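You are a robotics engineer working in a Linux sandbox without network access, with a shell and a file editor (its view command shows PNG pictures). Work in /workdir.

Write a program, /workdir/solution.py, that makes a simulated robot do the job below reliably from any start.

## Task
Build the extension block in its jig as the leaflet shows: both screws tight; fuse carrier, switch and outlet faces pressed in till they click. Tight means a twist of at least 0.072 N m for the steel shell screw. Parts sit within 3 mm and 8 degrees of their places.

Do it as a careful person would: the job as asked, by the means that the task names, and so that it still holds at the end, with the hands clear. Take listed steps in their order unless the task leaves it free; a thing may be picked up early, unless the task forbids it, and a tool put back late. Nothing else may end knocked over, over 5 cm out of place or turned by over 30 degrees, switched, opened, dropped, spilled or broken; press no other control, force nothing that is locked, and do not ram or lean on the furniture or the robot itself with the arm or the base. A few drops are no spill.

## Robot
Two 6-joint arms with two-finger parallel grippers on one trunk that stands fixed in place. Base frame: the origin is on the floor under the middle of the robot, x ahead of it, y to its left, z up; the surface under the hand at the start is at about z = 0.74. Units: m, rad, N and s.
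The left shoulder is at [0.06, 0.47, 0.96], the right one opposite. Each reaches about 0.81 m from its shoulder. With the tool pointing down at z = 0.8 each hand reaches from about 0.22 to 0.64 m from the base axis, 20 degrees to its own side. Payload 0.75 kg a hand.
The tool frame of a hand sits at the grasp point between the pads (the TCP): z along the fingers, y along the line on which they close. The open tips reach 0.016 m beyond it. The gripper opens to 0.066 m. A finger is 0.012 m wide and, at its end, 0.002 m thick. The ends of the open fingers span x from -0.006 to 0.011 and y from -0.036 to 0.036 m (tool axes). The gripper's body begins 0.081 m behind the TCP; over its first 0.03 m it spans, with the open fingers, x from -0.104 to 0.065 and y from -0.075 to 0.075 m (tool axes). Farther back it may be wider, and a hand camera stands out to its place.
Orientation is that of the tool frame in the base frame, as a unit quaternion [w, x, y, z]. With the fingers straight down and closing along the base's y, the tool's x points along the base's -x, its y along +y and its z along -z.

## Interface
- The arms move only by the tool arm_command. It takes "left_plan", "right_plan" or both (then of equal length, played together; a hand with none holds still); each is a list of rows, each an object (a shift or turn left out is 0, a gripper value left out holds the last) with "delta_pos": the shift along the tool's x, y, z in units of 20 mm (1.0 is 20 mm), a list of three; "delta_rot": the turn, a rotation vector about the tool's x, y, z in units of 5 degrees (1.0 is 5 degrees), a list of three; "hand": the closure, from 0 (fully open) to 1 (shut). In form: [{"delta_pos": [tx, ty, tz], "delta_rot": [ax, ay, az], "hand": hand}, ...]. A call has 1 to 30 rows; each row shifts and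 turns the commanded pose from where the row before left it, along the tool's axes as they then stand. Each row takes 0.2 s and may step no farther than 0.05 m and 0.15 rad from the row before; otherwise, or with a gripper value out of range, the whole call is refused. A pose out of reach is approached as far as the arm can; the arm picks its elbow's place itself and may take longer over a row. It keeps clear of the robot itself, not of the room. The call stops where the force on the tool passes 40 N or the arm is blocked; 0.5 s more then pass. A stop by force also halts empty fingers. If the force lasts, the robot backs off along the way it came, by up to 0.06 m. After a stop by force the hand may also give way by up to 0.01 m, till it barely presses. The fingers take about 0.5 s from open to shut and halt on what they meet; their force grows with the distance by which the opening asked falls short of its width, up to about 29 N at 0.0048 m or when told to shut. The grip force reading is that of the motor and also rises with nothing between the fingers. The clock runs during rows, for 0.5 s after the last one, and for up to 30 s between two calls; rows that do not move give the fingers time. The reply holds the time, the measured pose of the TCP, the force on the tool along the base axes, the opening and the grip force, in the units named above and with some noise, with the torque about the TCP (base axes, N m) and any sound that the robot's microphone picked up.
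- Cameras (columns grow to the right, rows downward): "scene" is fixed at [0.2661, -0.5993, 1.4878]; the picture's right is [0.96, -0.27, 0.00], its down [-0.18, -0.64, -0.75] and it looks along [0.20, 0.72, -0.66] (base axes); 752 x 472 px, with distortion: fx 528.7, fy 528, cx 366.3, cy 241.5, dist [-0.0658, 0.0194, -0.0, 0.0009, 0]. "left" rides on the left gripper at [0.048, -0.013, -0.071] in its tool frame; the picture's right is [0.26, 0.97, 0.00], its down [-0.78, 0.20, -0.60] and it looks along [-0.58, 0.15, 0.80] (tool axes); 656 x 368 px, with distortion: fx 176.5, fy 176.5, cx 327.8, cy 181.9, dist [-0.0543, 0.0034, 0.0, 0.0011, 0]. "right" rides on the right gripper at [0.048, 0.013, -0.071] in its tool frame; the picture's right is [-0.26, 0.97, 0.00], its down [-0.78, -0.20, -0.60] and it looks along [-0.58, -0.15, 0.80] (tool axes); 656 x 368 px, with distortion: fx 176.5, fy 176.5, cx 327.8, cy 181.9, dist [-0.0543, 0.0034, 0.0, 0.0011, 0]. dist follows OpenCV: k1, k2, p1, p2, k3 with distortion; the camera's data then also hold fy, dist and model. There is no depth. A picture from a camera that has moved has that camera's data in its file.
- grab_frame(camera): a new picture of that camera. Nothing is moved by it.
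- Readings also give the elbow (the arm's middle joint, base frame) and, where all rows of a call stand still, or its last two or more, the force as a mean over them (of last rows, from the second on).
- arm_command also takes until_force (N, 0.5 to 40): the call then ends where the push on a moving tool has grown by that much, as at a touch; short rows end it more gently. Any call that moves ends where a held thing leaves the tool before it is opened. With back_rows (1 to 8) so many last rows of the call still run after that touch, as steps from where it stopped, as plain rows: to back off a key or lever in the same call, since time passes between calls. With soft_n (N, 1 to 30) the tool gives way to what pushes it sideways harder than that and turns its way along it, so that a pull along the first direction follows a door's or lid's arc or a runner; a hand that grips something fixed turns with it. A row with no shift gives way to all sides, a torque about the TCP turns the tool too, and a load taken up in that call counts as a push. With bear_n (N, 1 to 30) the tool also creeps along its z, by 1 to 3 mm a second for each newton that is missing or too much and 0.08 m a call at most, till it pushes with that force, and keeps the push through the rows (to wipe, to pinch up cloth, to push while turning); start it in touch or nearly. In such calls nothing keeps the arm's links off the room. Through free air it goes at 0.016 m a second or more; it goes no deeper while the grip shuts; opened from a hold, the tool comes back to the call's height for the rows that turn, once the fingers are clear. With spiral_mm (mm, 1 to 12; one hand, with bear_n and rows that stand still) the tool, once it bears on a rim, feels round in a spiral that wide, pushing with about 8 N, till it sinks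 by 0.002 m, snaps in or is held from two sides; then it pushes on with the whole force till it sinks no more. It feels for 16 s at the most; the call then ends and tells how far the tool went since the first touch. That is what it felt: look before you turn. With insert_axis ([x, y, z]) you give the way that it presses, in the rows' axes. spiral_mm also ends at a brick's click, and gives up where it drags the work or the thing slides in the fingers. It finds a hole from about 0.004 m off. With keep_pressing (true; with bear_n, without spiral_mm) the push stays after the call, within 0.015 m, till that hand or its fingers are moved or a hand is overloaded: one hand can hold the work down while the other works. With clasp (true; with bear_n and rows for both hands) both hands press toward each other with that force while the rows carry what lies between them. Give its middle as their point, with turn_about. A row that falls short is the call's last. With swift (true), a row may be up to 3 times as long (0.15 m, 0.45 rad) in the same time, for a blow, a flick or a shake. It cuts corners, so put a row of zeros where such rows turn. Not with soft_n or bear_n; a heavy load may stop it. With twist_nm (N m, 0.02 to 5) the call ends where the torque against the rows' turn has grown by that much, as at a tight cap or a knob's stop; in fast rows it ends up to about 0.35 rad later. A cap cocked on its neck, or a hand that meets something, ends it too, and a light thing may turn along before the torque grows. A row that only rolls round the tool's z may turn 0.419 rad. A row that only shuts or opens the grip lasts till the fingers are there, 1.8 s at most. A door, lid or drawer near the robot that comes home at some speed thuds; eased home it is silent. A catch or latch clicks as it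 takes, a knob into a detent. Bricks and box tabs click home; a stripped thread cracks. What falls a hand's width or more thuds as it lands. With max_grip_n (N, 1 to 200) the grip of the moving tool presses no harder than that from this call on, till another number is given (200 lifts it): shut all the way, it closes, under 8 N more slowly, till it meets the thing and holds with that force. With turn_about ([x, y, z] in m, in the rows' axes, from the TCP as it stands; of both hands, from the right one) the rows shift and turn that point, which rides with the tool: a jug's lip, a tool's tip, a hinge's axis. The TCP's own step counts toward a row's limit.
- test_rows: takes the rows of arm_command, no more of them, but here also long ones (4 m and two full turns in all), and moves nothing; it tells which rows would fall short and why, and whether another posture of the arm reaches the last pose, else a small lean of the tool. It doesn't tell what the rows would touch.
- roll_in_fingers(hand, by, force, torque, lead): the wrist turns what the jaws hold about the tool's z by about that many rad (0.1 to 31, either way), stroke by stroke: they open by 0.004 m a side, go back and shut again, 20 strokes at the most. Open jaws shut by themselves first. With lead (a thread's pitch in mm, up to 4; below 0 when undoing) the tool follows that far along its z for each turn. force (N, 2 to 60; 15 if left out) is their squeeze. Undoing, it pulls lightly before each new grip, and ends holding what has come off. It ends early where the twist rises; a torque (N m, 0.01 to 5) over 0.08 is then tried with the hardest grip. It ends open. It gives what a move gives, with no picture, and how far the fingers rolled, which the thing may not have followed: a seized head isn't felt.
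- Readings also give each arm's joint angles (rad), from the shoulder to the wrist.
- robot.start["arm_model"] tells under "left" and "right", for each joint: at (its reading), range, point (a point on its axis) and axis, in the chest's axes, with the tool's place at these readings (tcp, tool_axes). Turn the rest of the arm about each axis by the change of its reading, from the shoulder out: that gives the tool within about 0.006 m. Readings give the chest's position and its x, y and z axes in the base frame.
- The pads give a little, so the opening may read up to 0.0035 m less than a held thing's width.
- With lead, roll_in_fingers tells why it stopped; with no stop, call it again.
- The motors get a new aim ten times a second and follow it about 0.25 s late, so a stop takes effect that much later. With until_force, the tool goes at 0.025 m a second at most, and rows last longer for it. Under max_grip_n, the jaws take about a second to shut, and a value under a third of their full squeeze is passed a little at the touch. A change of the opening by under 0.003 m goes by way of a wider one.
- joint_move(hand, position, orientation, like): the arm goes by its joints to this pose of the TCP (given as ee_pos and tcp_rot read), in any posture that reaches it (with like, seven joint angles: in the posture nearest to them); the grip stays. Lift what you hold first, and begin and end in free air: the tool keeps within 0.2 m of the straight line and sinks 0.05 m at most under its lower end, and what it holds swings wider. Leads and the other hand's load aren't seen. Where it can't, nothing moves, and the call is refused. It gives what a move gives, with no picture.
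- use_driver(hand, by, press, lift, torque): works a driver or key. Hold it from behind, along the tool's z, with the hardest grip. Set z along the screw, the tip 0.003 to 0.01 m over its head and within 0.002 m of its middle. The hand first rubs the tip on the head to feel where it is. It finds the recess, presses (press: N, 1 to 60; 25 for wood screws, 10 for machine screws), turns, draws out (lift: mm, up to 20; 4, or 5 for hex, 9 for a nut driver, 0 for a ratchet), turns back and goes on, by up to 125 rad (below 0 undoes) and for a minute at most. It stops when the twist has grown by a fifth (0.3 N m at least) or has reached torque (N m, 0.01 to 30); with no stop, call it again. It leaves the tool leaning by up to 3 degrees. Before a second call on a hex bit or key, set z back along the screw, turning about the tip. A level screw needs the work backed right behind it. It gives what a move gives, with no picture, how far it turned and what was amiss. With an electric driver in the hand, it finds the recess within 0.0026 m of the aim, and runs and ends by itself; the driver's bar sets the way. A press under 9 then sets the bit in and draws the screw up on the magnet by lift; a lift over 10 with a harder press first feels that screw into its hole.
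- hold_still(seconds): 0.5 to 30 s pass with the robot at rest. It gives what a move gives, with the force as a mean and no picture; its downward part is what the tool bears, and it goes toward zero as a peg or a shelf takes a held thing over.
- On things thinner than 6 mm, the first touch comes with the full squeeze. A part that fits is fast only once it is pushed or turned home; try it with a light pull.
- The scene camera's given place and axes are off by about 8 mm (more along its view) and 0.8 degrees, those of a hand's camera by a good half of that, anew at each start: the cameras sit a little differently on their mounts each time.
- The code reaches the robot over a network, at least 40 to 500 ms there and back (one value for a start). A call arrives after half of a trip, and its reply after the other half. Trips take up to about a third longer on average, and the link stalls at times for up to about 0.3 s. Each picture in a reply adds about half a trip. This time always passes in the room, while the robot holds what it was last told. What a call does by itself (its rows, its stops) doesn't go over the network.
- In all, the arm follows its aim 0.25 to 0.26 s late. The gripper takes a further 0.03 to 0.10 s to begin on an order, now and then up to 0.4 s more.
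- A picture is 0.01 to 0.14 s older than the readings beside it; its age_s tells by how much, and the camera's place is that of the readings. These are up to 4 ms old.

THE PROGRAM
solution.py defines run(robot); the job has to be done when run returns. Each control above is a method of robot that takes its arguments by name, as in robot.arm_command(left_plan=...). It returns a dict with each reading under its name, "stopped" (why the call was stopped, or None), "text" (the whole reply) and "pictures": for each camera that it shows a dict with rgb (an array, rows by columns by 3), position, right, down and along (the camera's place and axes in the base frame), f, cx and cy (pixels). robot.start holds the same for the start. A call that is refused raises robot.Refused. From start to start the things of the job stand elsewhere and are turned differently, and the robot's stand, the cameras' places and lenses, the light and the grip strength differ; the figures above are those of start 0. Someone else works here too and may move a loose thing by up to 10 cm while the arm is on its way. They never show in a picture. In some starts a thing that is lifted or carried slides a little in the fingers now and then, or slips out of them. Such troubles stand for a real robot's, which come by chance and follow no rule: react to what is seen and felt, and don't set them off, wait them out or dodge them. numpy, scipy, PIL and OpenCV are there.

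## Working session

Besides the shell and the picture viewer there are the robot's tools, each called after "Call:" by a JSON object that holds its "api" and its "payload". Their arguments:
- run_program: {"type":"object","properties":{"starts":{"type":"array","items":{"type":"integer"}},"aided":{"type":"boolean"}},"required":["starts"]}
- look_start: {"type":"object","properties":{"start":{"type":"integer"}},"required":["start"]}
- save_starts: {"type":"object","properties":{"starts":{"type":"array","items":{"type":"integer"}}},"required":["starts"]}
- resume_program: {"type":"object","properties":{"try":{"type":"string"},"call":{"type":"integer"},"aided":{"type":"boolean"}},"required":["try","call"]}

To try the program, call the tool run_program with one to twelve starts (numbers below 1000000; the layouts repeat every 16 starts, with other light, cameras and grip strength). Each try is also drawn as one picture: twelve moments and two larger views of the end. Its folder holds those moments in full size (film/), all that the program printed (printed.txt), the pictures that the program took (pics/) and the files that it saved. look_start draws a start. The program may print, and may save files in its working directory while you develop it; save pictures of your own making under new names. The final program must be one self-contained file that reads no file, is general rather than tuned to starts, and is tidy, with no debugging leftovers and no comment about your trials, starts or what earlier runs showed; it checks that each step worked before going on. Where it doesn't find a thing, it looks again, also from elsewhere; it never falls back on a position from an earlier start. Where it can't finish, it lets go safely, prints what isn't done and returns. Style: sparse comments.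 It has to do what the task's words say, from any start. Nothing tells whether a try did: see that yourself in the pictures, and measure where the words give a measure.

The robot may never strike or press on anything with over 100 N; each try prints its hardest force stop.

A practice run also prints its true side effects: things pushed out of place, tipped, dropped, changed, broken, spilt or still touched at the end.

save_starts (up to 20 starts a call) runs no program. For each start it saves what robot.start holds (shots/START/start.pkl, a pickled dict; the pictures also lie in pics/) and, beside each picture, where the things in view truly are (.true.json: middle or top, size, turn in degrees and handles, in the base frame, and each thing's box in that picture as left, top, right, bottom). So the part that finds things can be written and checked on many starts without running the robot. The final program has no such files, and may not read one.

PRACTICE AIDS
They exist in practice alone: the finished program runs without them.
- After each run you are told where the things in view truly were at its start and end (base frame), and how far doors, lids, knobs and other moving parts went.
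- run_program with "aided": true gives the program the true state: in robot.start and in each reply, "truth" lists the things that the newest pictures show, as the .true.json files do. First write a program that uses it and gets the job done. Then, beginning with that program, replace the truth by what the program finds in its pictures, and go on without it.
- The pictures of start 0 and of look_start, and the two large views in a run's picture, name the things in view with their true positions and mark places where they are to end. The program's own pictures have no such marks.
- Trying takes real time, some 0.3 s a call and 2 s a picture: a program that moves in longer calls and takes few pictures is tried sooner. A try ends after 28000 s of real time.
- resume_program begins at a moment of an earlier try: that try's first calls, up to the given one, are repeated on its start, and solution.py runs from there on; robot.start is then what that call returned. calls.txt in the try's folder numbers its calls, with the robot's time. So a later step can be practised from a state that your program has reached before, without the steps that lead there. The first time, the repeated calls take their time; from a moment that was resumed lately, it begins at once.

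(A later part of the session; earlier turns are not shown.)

```bash
cd /workdir/runs; for d in 020_start*; do echo $d $(stat -c %y $d/solution.py | cut -c12-19) $(ls -tr --time-style=+%T -l $d/dbg | sed -n '2p;$p' | awk '{print $6,$7}') $(tail -1 $d/log.txt | cut -c1-22); done; cd ../dev; /usr/bin/time -v python3 dry.py 4 2>&1 | grep -E "Maximum res"; free -m
```

```text
020_start0 07:24:51 07:31:31 0037_look.pkl 08:30:07 1188_look.pkl [1244 2815s c263] END
020_start10 07:24:55 07:31:08 0037_look.pkl 08:44:14 1537_look.pkl [1594 3948s c335] END
020_start11 07:25:27 07:30:56 0036_look.pkl 07:55:16 0669_look.pkl [726 1549s c195] END 8
020_start14 07:25:31 07:31:11 0039_look.pkl 08:45:12 1431_look.pkl [1484 3693s c476] END
020_start2 07:25:31 07:31:40 0038_look.pkl 08:22:38 1280_look.pkl [1343 2810s c468] END
020_start3 07:24:55 07:31:08 0037_look.pkl 08:46:22 1856_look.pkl [1867 3890s c703] END
020_start5 07:24:55 07:29:59 0039_look.pkl 08:17:58 0987_look.pkl [1042 2386s c119] END
020_start9 07:25:25 07:31:08 0036_look.pkl 08:19:52 1027_look.pkl [1095 2439s c173] END
               total        used        free      shared  buff/cache   available
Mem:            3984         365        3377          13         473        3619
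Swap:              0           0           0
```

```bash
cd /workdir; ls; wc -l src/*.py solution.py; free -m; ps aux --sort=-%mem | head -5
```

```text
dev
pics
runs
shots
solution.py
src
src_019
src_020
src_old_010
src_old_014
src_old_015
src_old_017
src_old_018
start0
v
   146 src/00_geometry.py
   156 src/10_shapes.py
    98 src/15_parts.py
   207 src/20_vision.py
    74 src/30_room.py
   273 src/40_arm.py
   211 src/50_survey.py
   393 src/55_finding.py
   316 src/60_handling.py
   132 src/70_board.py
   296 src/80_assembly.py
   134 src/85_screws.py
    53 src/90_job.py
  2579 solution.py
  5068 total
               total        used        free      shared  buff/cache   available
Mem:            3984         352        3377          13         485        3631
Swap:              0           0           0
USER       PID %CPU %MEM    VSZ   RSS TTY      STAT START   TIME COMMAND
root         1  0.9  0.3  63200 12976 ?        S<Ll 12:36   0:08 /process_api --firecracker-init --addr 0.0.0.0:2024 --max-ws-buffer-size 32768 --block-local-connections --log-vsock-port 5002 --control-vsock-port 5001 --listen-vsock-port 2024 --tcp-readiness-only --auth-required
agent     1499  0.0  0.1   5916  4832 ?        Ss   12:38   0:00 bash /dev/fd/3
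agent     2827  0.0  0.1   7112  4220 ?        R    12:50   0:00 ps aux --sort=-%mem
```

```bash
cd /workdir; cat src/90_job.py; cat dev/aid.py; cat dev/build.py
```

```text
# ---------------------------------------------------------------- the job

class Job(Screwing):
    def build(self, steps):
        """Works through the steps, striking each one off when it is done."""
        self.scan()
        self.take_stock()
        checkpoint(self, 'stock')  #D
        self.move_board(self.working_pose())
        checkpoint(self, 'near')  #D
        self.work(steps)

    def work(self, steps):
        while steps:
            action, kind, seat = steps[0]
            if action == 'fit':
                self.install(kind, seat)
            else:
                self.fasten(next(part for part in self.parts if part.seat is seat))
                checkpoint(self, 'tight')  #D
            self.press_again()
            del steps[0]

    def leave(self):
        self.free_hands()
        try:
            self.move_board(self.home)
        finally:
            self.park()


def leaflet_steps():
    return [(action, kind, seat) for kind in KINDS for action in ('fit', 'tighten')[:1 + (kind is SCREW)]
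            for seat in kind.seats]


def run(robot):
    robot = Truth(Rec(robot))  #D
    job, steps = Job(robot), leaflet_steps()
    DEV.S = job  #D
    try:
        job.build(steps)
    except (Trouble, robot.Refused) as trouble:
        note(traceback.format_exc())  #D
        print(f'Stopped: {trouble}. Not done:', ', '.join(f'{action} {kind.name}' for action, kind, _ in steps))
    try:
        job.leave()
    except (Trouble, robot.Refused) as trouble:
        note(traceback.format_exc())  #D
        print(f'The board may not be back in its place: {trouble}.')
    note('END', len(steps), (gap(job.home, job.jig) * 1e3).round(1))  #D
import sys,time,pickle,traceback,os; sys.path.insert(0,'/workdir/dev')
from rec import Rec
np.set_printoptions(precision=3,suppress=True,linewidth=250)
NAMES={'grey cord sleeve':SLEEVE,'upper block shell':UPPER,'brass contact strip':STRIP,'blue fuse carrier':FUSE,'black mains switch':SWITCH,'steel shell screw':SCREW,'pink outlet face':FACE}
DEV=Record(f=None,robot=None,n=0,S=None)
def short(x):
    if isinstance(x,(float,np.floating)): return round(float(x),2)
    if isinstance(x,(tuple,list)): return type(x)(short(y) for y in x)
    return x
def note(*a):
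    if DEV.f is None: DEV.f=open('log.txt','w')
    print(f'[{getattr(DEV.robot,"n",0)} {getattr(DEV.robot,"now",0):.0f}s c{time.process_time():.0f}]',*[short(x) for x in a],file=DEV.f,flush=True)
def picture(v,items,tag):
    os.makedirs('dbg',exist_ok=True); w=copy.copy(v); w.cache={}; w.arm=None; w.rgb=None; w.range=None; w.mask=cv2.imencode('.png',(v.range==0).astype(np.uint8))[1]; w.side=v.arm.side; w.call=v.call=getattr(v,'call',DEV.robot.last)
    w.jig=DEV.S.jig; w.held=v.arm.part and (v.arm.part.kind.name,v.arm.part.grip); w.parts=[(p.kind.name,p.T,p.seat is not None) for p in DEV.S.parts]
    names={id(k.shape):n for n,k in NAMES.items()}; names.update({id(LOWER):'lower',id(CLOSED):'closed',id(MAT_SHAPE):'mat'})
    pickle.dump((vars(w),[(names.get(id(s)),T) for s,T in items]),open(f'dbg/{w.call:04d}_{tag}.pkl','wb'))
def start_id(robot):
    return min(range(16),key=lambda s:norm(np.array(pickle.load(open(f'/workdir/shots/{s}/start.pkl','rb'))['left_ee_pos'])-robot.start['left_ee_pos']))
NOBODY=dict(centre=[0,0,0],tilt=-1,yaw=0,foot_top_z=[0,0],name='')
class Truth:
    def __init__(s,robot): s.r=robot; s.start=robot.start; s.Refused=robot.Refused; s.things=[]; s.n=0; s.now=0; s.last=0; s.limit=1e9; s.add(robot.start); DEV.robot=s
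    def __reduce__(s): return (str,('robot',))
    def add(s,r):
        new=r.get('truth') or []; s.now=r.get('time',s.now); s.new=new
        s.things=[t for t in s.things if not any(n['name']==t['name'] and (norm(np.subtract(n['centre'],t['centre']))<.02 or not any(w in t['name'] for w in('face','screw','strip','eye'))) for n in new)]+list(new)
    def __getattr__(s,name):
        if name.startswith('__'): raise AttributeError(name)
        def call(**kw):
            if s.n>s.limit and name=='grab_frame': raise Skip()
            r=getattr(s.r,name)(**kw); s.n+=1; s.add(r)
            if name=='grab_frame': s.last=s.n
            tail=r['text'].split('chest axes')[-1].split('\n')[1:] if name!='grab_frame' else []
            if r.get('stopped') or tail: note('   >>',name,r.get('stopped') or '',' '.join(tail)[:400])
            return r
        return call
    def get(s,name): return [t for t in s.things if name in t['name']]
    def jig(s):
        t=s.get('lower block shell')
        return at(t[0]['centre'][0]*1e3,t[0]['centre'][1]*1e3,752,t[0]['yaw']*DEG) if t else DEV.S.jig
    def true(s,kind,T):
        c=apply(s.jig()@inv(DEV.S.jig)@T,kind.middle)
        return min([t for t in s.new if NAMES.get(t['name']) is kind] or [t for t in s.things if NAMES.get(t['name']) is kind] or [NOBODY],key=lambda t:norm(t['centre']-c))
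    def err(s,kind,T):
        t=s.true(kind,T); U=s.jig()@inv(DEV.S.jig)@T
        if t is NOBODY: return ''
        return f"err {((apply(U,kind.middle)-t['centre'])*1e3).round(0)} tilt {np.arccos(np.clip(T[2,2],-1,1))/DEG:.0f}/{t['tilt']} yaw {yaw_of(U)/DEG:.0f}/{t['yaw']}"
    def rel(s,part):
        "true place of a part relative to the lower shell"
        t=s.true(part.kind,part.T); J=s.jig()
        return f"true {(apply(inv(J),t['centre'])*1e3).round(0)} yaw {t['yaw']-yaw_of(J)/DEG:.0f} tilt {t['tilt']} z {[round((z-.752)*1e3) for z in t['foot_top_z']]}"
def checkpoint(S,tag):
    os.makedirs('state',exist_ok=True)
    d=dict(jig=S.jig,home=S.home,parts=[(p.kind.name,p.T,p.seat,p.grip) for p in S.parts],
           arms={h:{**{k:v for k,v in vars(a).items() if k not in('robot','reply','masks','part')},'part':a.part and S.parts.index(a.part)} for h,a in S.arms.items()})
    pickle.dump(d,open(f'state/{DEV.robot.n}.pkl','wb')); note('CHECKPOINT',tag)
def restore(S,path):
    d=pickle.load(open(path,'rb')); S.jig,S.home=d['jig'],d['home']; S.parts=[]
    for n,T,seat,grip in d['parts']:
        k=[k for k in KINDS if k.name==n][0]; p=Part(k,T); p.T=T; p.grip=grip; p.seat=None if seat is None else min(k.seats,key=lambda s:norm((s-seat)[:3,3])); S.parts.append(p)
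    for h,v in d['arms'].items():
        a=S.arms[h]; vars(a).update(v); a.part=None if v['part'] is None else S.parts[v['part']]; a.masks={}; a.view()
def resumed(robot,cls,first,state):
    from rec import Rec
    robot=Truth(Rec(robot)); robot.start=pickle.load(open(f'/workdir/shots/{first}/start.pkl','rb')); S=DEV.S=cls(robot); restore(S,state)
    r=robot.hold_still(seconds=.5)
    for a in S.arms.values(): a.read(r)
    return S
def f4(w): return (w*[1e3,1e3,1e3,1/DEG]).round(1).tolist()
def tz(F):
    "true foot height over the rim, centre height error, tilt, true xy from seat"
    k=F.kind; T=F.arm.T@inv(F.part.grip); t=DEV.robot.true(k,T); rim=inv(DEV.S.jig)@F.rim
    c=apply(inv(DEV.robot.jig()@rim),t['centre'])-k.middle
    return f"true z {(t['foot_top_z'][0]-.752-rim[2,3])*1e3:.0f} c {(c*1e3).round(0).astype(int).tolist()} t {t['tilt']}"
class Skip(BaseException): pass
_work=Job.work
def dev_work(self,steps):
    for step in list(steps):
        DEV.robot.limit=DEV.robot.n+(260 if step[0]=='tighten' else 200)
        try:
            _work(self,[step]); steps[:]=[s for s in steps if s is not step]
        except (Skip,Exception) as e:
            DEV.robot.limit=1e9
            note('SKIPPED',step[0],step[1].name,repr(e),'' if isinstance(e,(Skip,Trouble)) else traceback.format_exc())
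            self.free_hands()
            if step[1] is UPPER: break
    DEV.robot.limit=1e9
Job.work=dev_work
"""build.py [dev|final|expN]"""
import glob,sys,re
src=''.join(open(f).read() for f in sorted(glob.glob('/workdir/src/[0-9]*.py'))).rstrip()+'\n'
open('/workdir/dev/lib.py','w').write(src)
aid=open('/workdir/dev/aid.py').read()
if len(sys.argv)>1:
    if sys.argv[1]=='final': out=''.join(l for l in src.splitlines(True) if not l.rstrip().endswith('#D'))
    elif sys.argv[1]=='dev': out=src+'\n\n'+aid
    else: out=src+'\n\n'+open(f'/workdir/dev/{sys.argv[1]}.py').read().replace('#AID',aid).replace('from lib import *','')
    compile(out,'solution','exec'); open('/workdir/solution.py','w').write(out)
```

```bash
cd /workdir; cat src/80_assembly.py src/85_screws.py
```

```text
# ---------------------------------------------------------------- putting the parts in

UP = np.array([0, 0, 1, 0])
RUN_UP = np.array([0, 0, .005, .008, 0, .015])
TOUCH = .004
TIPS = np.array([.0028, 0, .016])
PRESSES = {SWITCH: (4, 6, 8, 11, 14, 18), FUSE: (4, 6, 8, 11, 14, 18), FACE: (3, 6, 9)}


class Fitting:
    """A held part at its seat. A place is x, y, z and yaw of its foot, from the middle of the seat's rim."""

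    def __init__(self, arm, home):
        self.arm, self.part, self.kind = arm, arm.part, arm.part.kind
        self.rim = shifted(home, Z * self.kind.depth)
        self.miss, self.tried = np.zeros(4), []
        above = self.rim @ at(z=12) @ self.part.grip
        for _ in range(3):
            if abs(inverse(arm.side, above)[0] - arm.q[0]) > .0025:
                arm.settle()
                arm.move(above, step=.002)
        arm.settle()
        self.axes = (inv(self.rim) @ arm.T)[:2, :2]
        self.sides = np.sign(self.joints(-UP * TOUCH) - self.joints(UP * .005))

    def place(self, read=None):
        T = forward(self.arm.side, inverse(self.arm.side, self.arm.read_pose if read is None else read) + self.arm.offset)
        return gap(np.eye(4), inv(self.rim) @ T @ inv(self.part.grip))[[0, 1, 2, 5]]

    def tool(self, place):
        place = place - self.miss
        return self.rim @ pose(rot(Z * place[3]), place[:3]) @ self.part.grip

    def joints(self, place):
        return inverse(self.arm.side, self.arm.without_waist(self.tool(place)))

    def peck(self, place, learn=(.7, .7, 0, .7)):
        """Lifts the part and lets it down again, each joint coming from the same side, so that the miss repeats."""
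        arm = self.arm
        top = forward(arm.side, arm.goal)
        top[2, 3] = max(top[2, 3] + .005, self.tool(UP * .004)[2, 3])
        up = arm.line(top, step=.0051, fine=True)
        down = [self.joints(place + UP * height) for height in np.linspace(.009, 0, 5)]
        if arm.play(up + up[-1:] + [down[0] - self.sides * RUN_UP] * 2 + down):
            raise Trouble(f'the {self.kind.name} ran into something')
        landed = self.place()
        self.miss += np.clip(landed - place, [-.004] * 3 + [-.03], [.004] * 3 + [.03]) * learn
        note('   peck', f4(place), '->', f4(landed), 'miss', f4(self.miss), self.arm.q[0] * 1e3, tz(self))  #D
        return landed

    def snapped(self):
        return self.arm.clicked and self.kind in PRESSES

    def land(self, side):
        """Learns how the pecks miss, and lets the part down beside its seat until it stands."""
        aside = self.kind.aside * [1, side, 0, 0]
        if self.kind is SCREW:
            aside[:2] = aside[0] * unit(self.axes[:, 0])
        self.miss = np.zeros(4)
        for height in .011, .009:
            self.peck(aside + UP * height, learn=(.75, .75, .4, .75))
        for _ in range(4):
            if norm((self.peck(aside + UP * .002) - aside)[:2]) < .0014 or self.snapped():
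                break
        if not self.arm.feel_down(.008 + self.kind.depth):
            raise Trouble(f'the {self.kind.name} found no rim')
        if self.kind.long:
            self.arm.stay(2, force=-3 * Z)
        note('   landed', f4(self.place()), tz(self))  #D

    def edge_in(self):
        """A strip is led in by its ribs, but one end stays on a stop; it is edged along until that end drops."""
        arm = self.arm
        entry = here = self.place()
        for step in range(1, 7):
            if here[2] < max(-.0052, min(entry[2] - .0022, -.0042)) or abs(here[1]) > .0028:
                break
            aside = entry[1] if here[2] < -.0015 else .0009 * (-1) ** step
            spot = np.array([entry[0] - .0013 * step, aside, here[2], entry[3]])
            arm.move(self.tool(spot + UP * .002), self.tool(spot), step=.0015, fine=True)
            arm.move(self.tool(spot - UP * .002), step=.001, force=-3.5 * Z, fine=True)
            here = self.place()
            note('   edge', f4(here), tz(self))  #D
        return here[2] < max(-.0045, min(entry[2] - .0022, -.002)) and abs(here[1]) < .003

    def possible_seats(self, doubt):
        return RANDOM.standard_t(5, (700, 2)) * doubt * (.0007, .0004) @ self.axes.T

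    def foot_odds(self, view, seats):
        """For each possible seat, how clearly the picture shows a screw's foot where it would then have to be."""
        feet = apply(self.rim, np.c_[self.place()[:2] - seats, np.zeros(len(seats))])[:, None]
        eye = view.T[:3, 3] - self.rim[:3, 3]
        arc = np.array([level(np.arctan2(eye[1], eye[0]) + angle) for angle in np.linspace(-1.1, 1.1, 9)])
        inner, outer = (sample(view.channel('log'), view.project(feet + arc * radius)) for radius in (.0013, .0029))
        contrast = np.maximum(outer - inner, 0)
        return np.exp(5 * (contrast / (contrast + .08)).mean(1))

    def seek(self, pecks, seats, odds):
        """Pecks wherever the seat is likeliest, given the misses so far; a peck slides a little outward on the rim."""
        out = (level(self.arm.q[0]) @ self.rim[:3, :3])[:2]
        reach = np.array([out / .55, out[::-1] * [-1, 1] / .32]).T / MM

        def cover(spots):
            return np.exp(-.5 * norm((seats - spots[..., None, :]) @ reach) ** 2)

        covers, dips = cover(seats), 0
        note('  seats', (odds @ seats / odds.sum() * 1e3).round(1), 'at', f4(self.place()), tz(self))  #D
        for read in self.tried:
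            odds *= 1 - .5 * cover(self.place(read)[:2] - out * .0005)
        for k in range(pecks):
            spot = seats[np.argmax(covers @ odds)] + out * .0005
            landed = self.peck(np.r_[spot, -TOUCH, RANDOM.normal() * .002 * (k > 1)])
            if (landed[2] < -.0012 or self.snapped()) and self.sink():
                return True
            dips += landed[2] < -.0012
            if landed[2] > .0015 or dips > 1:
                return False
            odds *= 1 - .85 * cover(landed[:2] - out * .0005)
            self.tried.append(self.arm.read_pose)

    def sink(self):
        """Lets a part that has found its seat slide down; where it hangs, it is eased up and tried a little aside."""
        arm, way = self.arm, self.kind.depth - self.kind.catch
        entry, last, hangs = self.place(), 0, 0
        while True:
            here = self.place()
            astray = norm((here - entry)[:2]) > .004 or hangs > 8
            if astray or self.snapped() or here[2] < -max(.75 * way, way - .0012):
                return self.snapped() or not astray
            if here[2] < last - .001:
                arm.move(self.tool(here - UP * TOUCH), step=.002, fine=True)
            else:
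                hangs += 1
                aside = np.r_[level(2.4 * hangs)[:2] * .0012, 0, RANDOM.normal() * .012 * self.kind.long]
                spot = entry + aside + UP * (here[2] - entry[2])
                arm.move(self.tool(spot + UP * .0015), self.tool(spot - UP * .003), step=.0015, fine=True)
            last = min(here[2], last)
            note('   sink', hangs, f4(self.place()), tz(self))  #D

    def press(self):
        """Pushes harder and harder, until it clicks."""
        arm, start = self.arm, self.arm.T
        for force in PRESSES.get(self.kind, (2, 4) if self.kind.long else (1, 3)):
            if not arm.clicked:
                arm.relax()
                arm.move(shifted(start, Z * (arm.T[2, 3] - start[2, 3] - .002)), step=.001, force=-Z * force, fine=True)
                note('   press', force, f4(self.place()), tz(self), arm.clicked)  #D


class Assembly(Board):
    def fetch(self, part, seat):
        """Picks the part up for its seat; one that lies badly for that is first set down handier."""
        plan = self.plan_seating(part, seat)
        if part.grip is not None and plan.cost < np.inf:
            return plan
        for _ in range(3):
            note('plan', part.kind.name, plan.cost)  #D
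            if plan.cost < {SCREW: 5, STRIP: np.inf}.get(part.kind, 2.5):
                break
            rest = self.plan_rest(part, [seat])
            if rest.cost == np.inf:
                break
            now, part.T = part.T, self.jig @ rest.goal
            after, part.T = self.plan_seating(part, seat), now
            note('  rest', rest.cost, after.cost)  #D
            if plan.cost < after.cost + 1.5 + .3 * rest.cost + 2 * (part.kind is SCREW) and plan.cost < np.inf:
                break
            self.shift(rest)
            plan = self.plan_seating(part, seat)
        self.pick(plan)
        return plan

    def dropped_in(self, fitting, view):
        """Whether the landed part has met its seat already; if not, it is now known to stand on the rim."""
        arm, kind, here, rim = fitting.arm, fitting.kind, fitting.place(), fitting.rim[2, 3]
        if fitting.snapped() or kind is SCREW and here[2] < -.004:
            return True
        if kind is SCREW:
            arm.holds_at(shifted(view.tool @ inv(arm.part.grip), -here[2] * Z))
            return False
        found = on_rim = self.see_held(arm, view, rim)
        if here[2] < (-.0014 if kind.long else -.0025) and norm(here[:2]) < .004:
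            sunk = self.see_held(arm, view, rim + np.clip(here[2], -kind.depth, kind.catch - kind.depth))
            if norm(gap(fitting.rim, sunk.T)[:2]) < .0025:
                found = best_of([on_rim, sunk])
        arm.holds_at(found.T)
        return found is not on_rim

    def put_in(self, part, seat):
        """Takes a part to its seat and lets it slide in, down to the floor or the catch."""
        plan = self.fetch(part, seat)
        arm, kind = plan.arm, part.kind
        self.carry(arm, plan.goal, kind.depth + .014)
        checkpoint(self, 'carried')  #D
        fitting, arm.clicked = Fitting(arm, self.jig @ plan.goal), False
        for pecks, doubt, side in (10, 1, 1), (14, 1.5, -1), (18, 2, 1):
            fitting.land(side)
            self.check_hold(arm)
            if kind is STRIP:
                if fitting.edge_in():
                    return fitting
                fitting.peck(UP * .011, learn=0)
                arm.holds_at(self.see_held(arm, self.look(arm, True)).T)
                continue
            view = self.look(arm, True, True)
            if self.dropped_in(fitting, view):
                if fitting.sink():
                    return fitting
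                continue
            if part.T[2, 2] < np.cos(9 * DEG):
                break
            seats = fitting.possible_seats(doubt * (1.7 if kind is SCREW else 1))
            if fitting.seek(pecks, seats, fitting.foot_odds(view, seats) if kind is SCREW else np.ones(len(seats))):
                return fitting
        raise Trouble(f'the {kind.name} does not go in')

    def press_top(self, part):
        """Presses on a part in its seat with the shut fingertips; tells whether it clicked."""
        top, obstacles = apply(part.T, part.kind.high * Z), self.obstacles(part)
        poses = [pose(R, top - R @ TIPS) for yaw in range(0, 360, 15) for pitch in (0, 10, 20, 30)
                 for R in [downward(yaw * DEG, pitch * DEG)]]
        options = sorted(((awkwardness(arm.side, T) + .1 * norm(inverse(arm.side, T) - arm.q), arm, T)
                          for arm in self.arms.values() for T in poses), key=lambda option: option[0])
        _, arm, T = min(options[:20], key=lambda option: option[0] + self.crowding(
            option[1], shifted(option[2], .006 * Z), 0, obstacles, (0,))[0])
        self.go(arm, arm.raised(inverse(arm.side, T), T[2, 3] + .03), 0, .012)
        self.take_bearings(arm, True)
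        arm.clicked = False
        self.lower(arm, shifted(T, .005 * Z))
        for force in 4, 7, 10, 14, 18:
            if not arm.clicked:
                arm.move(T, step=.001, force=-Z * force, fine=True)
                note('  top', force, (gap(T, arm.T)[:3] * 1e3).round(1), DEV.robot.rel(part), arm.clicked)  #D
        self.rise(arm, .03)
        return arm.clicked

    def press_again(self):
        """After a pop, one of the parts that had clicked in may be loose."""
        if any(arm.popped for arm in self.arms.values()):
            for part in self.parts:
                if part.kind in PRESSES and part.seat is not None:
                    self.press_top(part)
        for arm in self.arms.values():
            arm.popped = False

    def seat_pose(self, kind, seat):
        return self.jig @ shifted(seat, Z * kind.catch * (kind is SCREW))

    def looks_seated(self, part, view):
        """Whether the picture, or failing that a closer search, shows the part in its seat."""
        kind, T = part.kind, part.T
        found = self.weigh(kind, T, True, [view], (1, 1, 1, .5, .5, 1))
        note('DONE', kind.name, DEV.robot.rel(part), found.worth, found.score, found.colour, (gap(T, found.T) * 1e3).round(1))  #D
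        picture(view, [(kind.shape, found.T)], 'done')  #D
        if found.worth > kind.sure - .2:
            return True
        found = self.examine(part, part.centre, True)[0]
        return bool(found) and any(norm(step[:3]) < .003 and norm(step[3:]) < 16 * DEG
                                   for twin in kind.twins for step in [gap(T @ twin, found.T)])

    def fit_part(self, part, seat):
        fitting = self.put_in(part, seat)
        arm, kind = fitting.arm, part.kind
        note('IN', kind.name, f4(fitting.place()), tz(fitting))  #D
        fitting.press()
        if kind in (SWITCH, FUSE) and not arm.clicked:
            raise Trouble(f'the {kind.name} does not click')
        self.let_go(arm)
        self.rise(arm, .03)
        part.T, part.seat = self.seat_pose(kind, seat), seat
        seated = arm.clicked or self.press_top(part) if kind in PRESSES else self.looks_seated(part, self.look(arm, True))
        note('SEATED', kind.name, DEV.robot.rel(part), seated)  #D
        if not seated:
            raise Lost(f'the {kind.name} is not in its seat')

    def install(self, kind, seat):
        tried = []
        for attempt in range(8):
            part = min((part for part in self.parts if part.kind is kind and part.seat is None),
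                       key=lambda part: min(self.plan_seating(part, seat).cost, 6) + 3 * tried.count(part)
                       + norm(part.centre - (self.jig @ seat)[:3, 3]) - 99 * (part.grip is not None))
            tried.append(part)
            try:
                self.fit_part(part, seat)
                checkpoint(self, kind.name)  #D
                return part
            except Trouble as trouble:
                part.seat = None
                if kind is STRIP and any(arm.part and arm.holds() for arm in self.arms.values()):
                    note('TROUBLE', trouble)  #D
                    self.rise(next(arm for arm in self.arms.values() if arm.part), .03)
                    continue
                self.recover(part, trouble)
                if attempt in (2, 5):
                    self.review(self.parts)
        raise Trouble(f'the {kind.name} could not be put in')


# ---------------------------------------------------------------- tightening the screws

HEAD_WIDTH, HEAD_HEIGHT = .009, .0032
STRADDLE, HOVER, STROKE = .016, .0013, 1.8
TIGHT = .072


class Turning:
    """Fingers on either side of a screw's head; angles count from the middle of the wrist's range."""

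    def __init__(self, arm, centre):
        self.arm, self.centre, self.miss = arm, centre, np.zeros(3)
        self.pace = {}
        self.axes = min((downward(yaw) for yaw in np.arange(0, 360, 5) * DEG),
                        key=lambda R: abs(inverse(arm.side, pose(R, centre + .016 * Z))[5]))

    def tool(self, angle, height):
        R = self.axes @ rot(Z * angle)
        return pose(R, self.centre + Z * height - self.miss - R @ TIPS)

    def angle(self):
        return yaw_of(self.axes.T @ forward(self.arm.side, self.arm.goal)[:3, :3])

    def tips(self):
        return apply(self.arm.T, TIPS) - self.centre

    def path(self, angle, *heights):
        """Rolls to the angle at the first height, then goes on to the others."""
        angles = np.linspace(self.angle(), angle, 2 + int(abs(angle - self.angle()) / (.33 if self.pace else .13)))
        poses = [self.tool(a, heights[0]) for a in angles] + [self.tool(angle, h) for h in heights[1:]]
        return [inverse(self.arm.side, self.arm.without_waist(T)) for T in poses]

    def grip(self, tolerance):
        """Rolls the open fingers back and shuts them; tells whether they hold the head."""
        for _ in range(5):
            self.arm.play(self.path(-STROKE, .005, .004, .003, .002, HOVER), **self.pace)
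            off = self.tips() - HOVER * Z
            self.miss += np.clip(off, -.003, .003) * .7
            note('   regrip', (off * 1e3).round(1))  #D
            if -.0009 < off[2] < tolerance and norm(off) < .003:
                break
        self.arm.shut(HEAD_WIDTH, rows=4)
        return self.arm.holds(.002)

    def stroke(self, tolerance=.0007):
        """Turns the head with the hardest grip; returns the wrist's torque at the end, its friction included."""
        arm = self.arm
        for _ in range(3):
            twist = None
            if self.grip(tolerance):
                arm.play(self.path(STROKE, HOVER), force=-1.5 * Z, **self.pace)
                twist = arm.reply[arm.side + '_torque'][2]
                w, tips = arm.width * 1e3, (self.tips() * 1e3).round(1)  #D
                arm.stay(4, force=-1.5 * Z)  #D
                note('  turn', bool(self.pace), 'w', w, 'tq', twist, arm.reply[arm.side + '_torque'][2], arm.reply[arm.side + '_grip_force'], tips, DEV.robot.rel(self.part))  #D
            arm.stay(3, opening=STRADDLE, force=-2 * Z)
            if twist is not None:
                return twist
        raise Lost('the fingers do not find the screw')

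    def axial(self):  #D
        arm = self.arm  #D
        arm.play(self.path(0, .003, .009, .008, .007, .006, .0052)); arm.shut(HEAD_WIDTH)  #D
        for force in 0, 6, 12, 17, 22, 26, 30:  #D
            stop = arm.stay(4, force=-force * Z)  #D
            note('  axial', force, arm.reply[arm.side + '_ft_force'], arm.width * 1e3, (self.tips() * 1e3).round(1), DEV.robot.rel(self.part))  #D
            if stop or self.tips()[2] < .0005 or arm.width < .006 or abs(arm.reply[arm.side + '_ft_force'][2]) > 33: break  #D
        arm.relax(); arm.stay(2); arm.stay(3, opening=STRADDLE)  #D

    def head_is_down(self):
        """Feels the head's height with the shut fingertips."""
        arm = self.arm
        arm.play(self.path(0, .003, .007, .012))
        arm.stay(3, opening=0)
        arm.trim()
        arm.move(self.tool(0, .008), step=.002, fine=True)
        down = arm.feel_down(.008) and self.tips()[2] < HEAD_HEIGHT + .0018
        note('  head', self.tips()[2] * 1e3, down)  #D
        arm.move(self.tool(0, .012), step=.003, fine=True)
        arm.stay(3, opening=STRADDLE)
        return down


class Screwing(Assembly):
    def straddle(self, screw):
        """Brings the open fingers down around the head, until they touch the upper shell."""
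        centre = apply(self.jig @ screw.seat, .016 * Z)
        turning = Turning(self.nearest_arm(centre), centre)
        turning.part = screw  #D
        arm = turning.arm
        self.go(arm, inverse(arm.side, turning.tool(0, .028)), STRADDLE, .012)
        self.take_bearings(arm, True)
        self.lower(arm, turning.tool(0, .004))
        if not arm.feel_down(.008) or abs(turning.tips()[2]) > .0028:
            raise Trouble('the fingers did not get around the screw')
        note('straddle', (turning.tips() * 1e3).round(1))  #D
        turning.centre = centre + Z * turning.tips()[2]
        return turning

    def tighten(self, screw):
        """Rolls the screw in until its head is down, and on until the hardest grip slips on it."""
        turning = self.straddle(screw)
        if screw.seat is SCREW.seats[0]: turning.axial()  #D
        else: turning.pace = {'swift': True}  #D
        free = np.median([turning.stroke(.0018) for _ in range(7)])
        for _ in range(3):
            for _ in range(4):
                turning.stroke()
            if turning.head_is_down():
                break
        else:
            raise Trouble('the screw does not go down')
        twist = np.median([turning.stroke() for _ in range(3)]) - free
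        note('TIGHT', free, twist, DEV.robot.rel(screw))  #D
        if not turning.pace:  #D
            turning.pace = {'swift': True}  #D
            [turning.stroke() for _ in range(2)]  #D
        self.rise(turning.arm, .03)
        screw.T = self.jig @ screw.seat

    def fasten(self, screw):
        for _ in range(4):
            try:
                return self.tighten(screw)
            except Trouble as trouble:
                note('TROUBLE', trouble)  #D
                self.free_hands()
                if not self.looks_seated(screw, self.look(self.nearest_arm(screw.centre), True)):
                    seat, screw.seat = screw.seat, None
                    self.find(screw)
                    self.install(SCREW, seat)
        raise Trouble('a screw could not be tightened')
```

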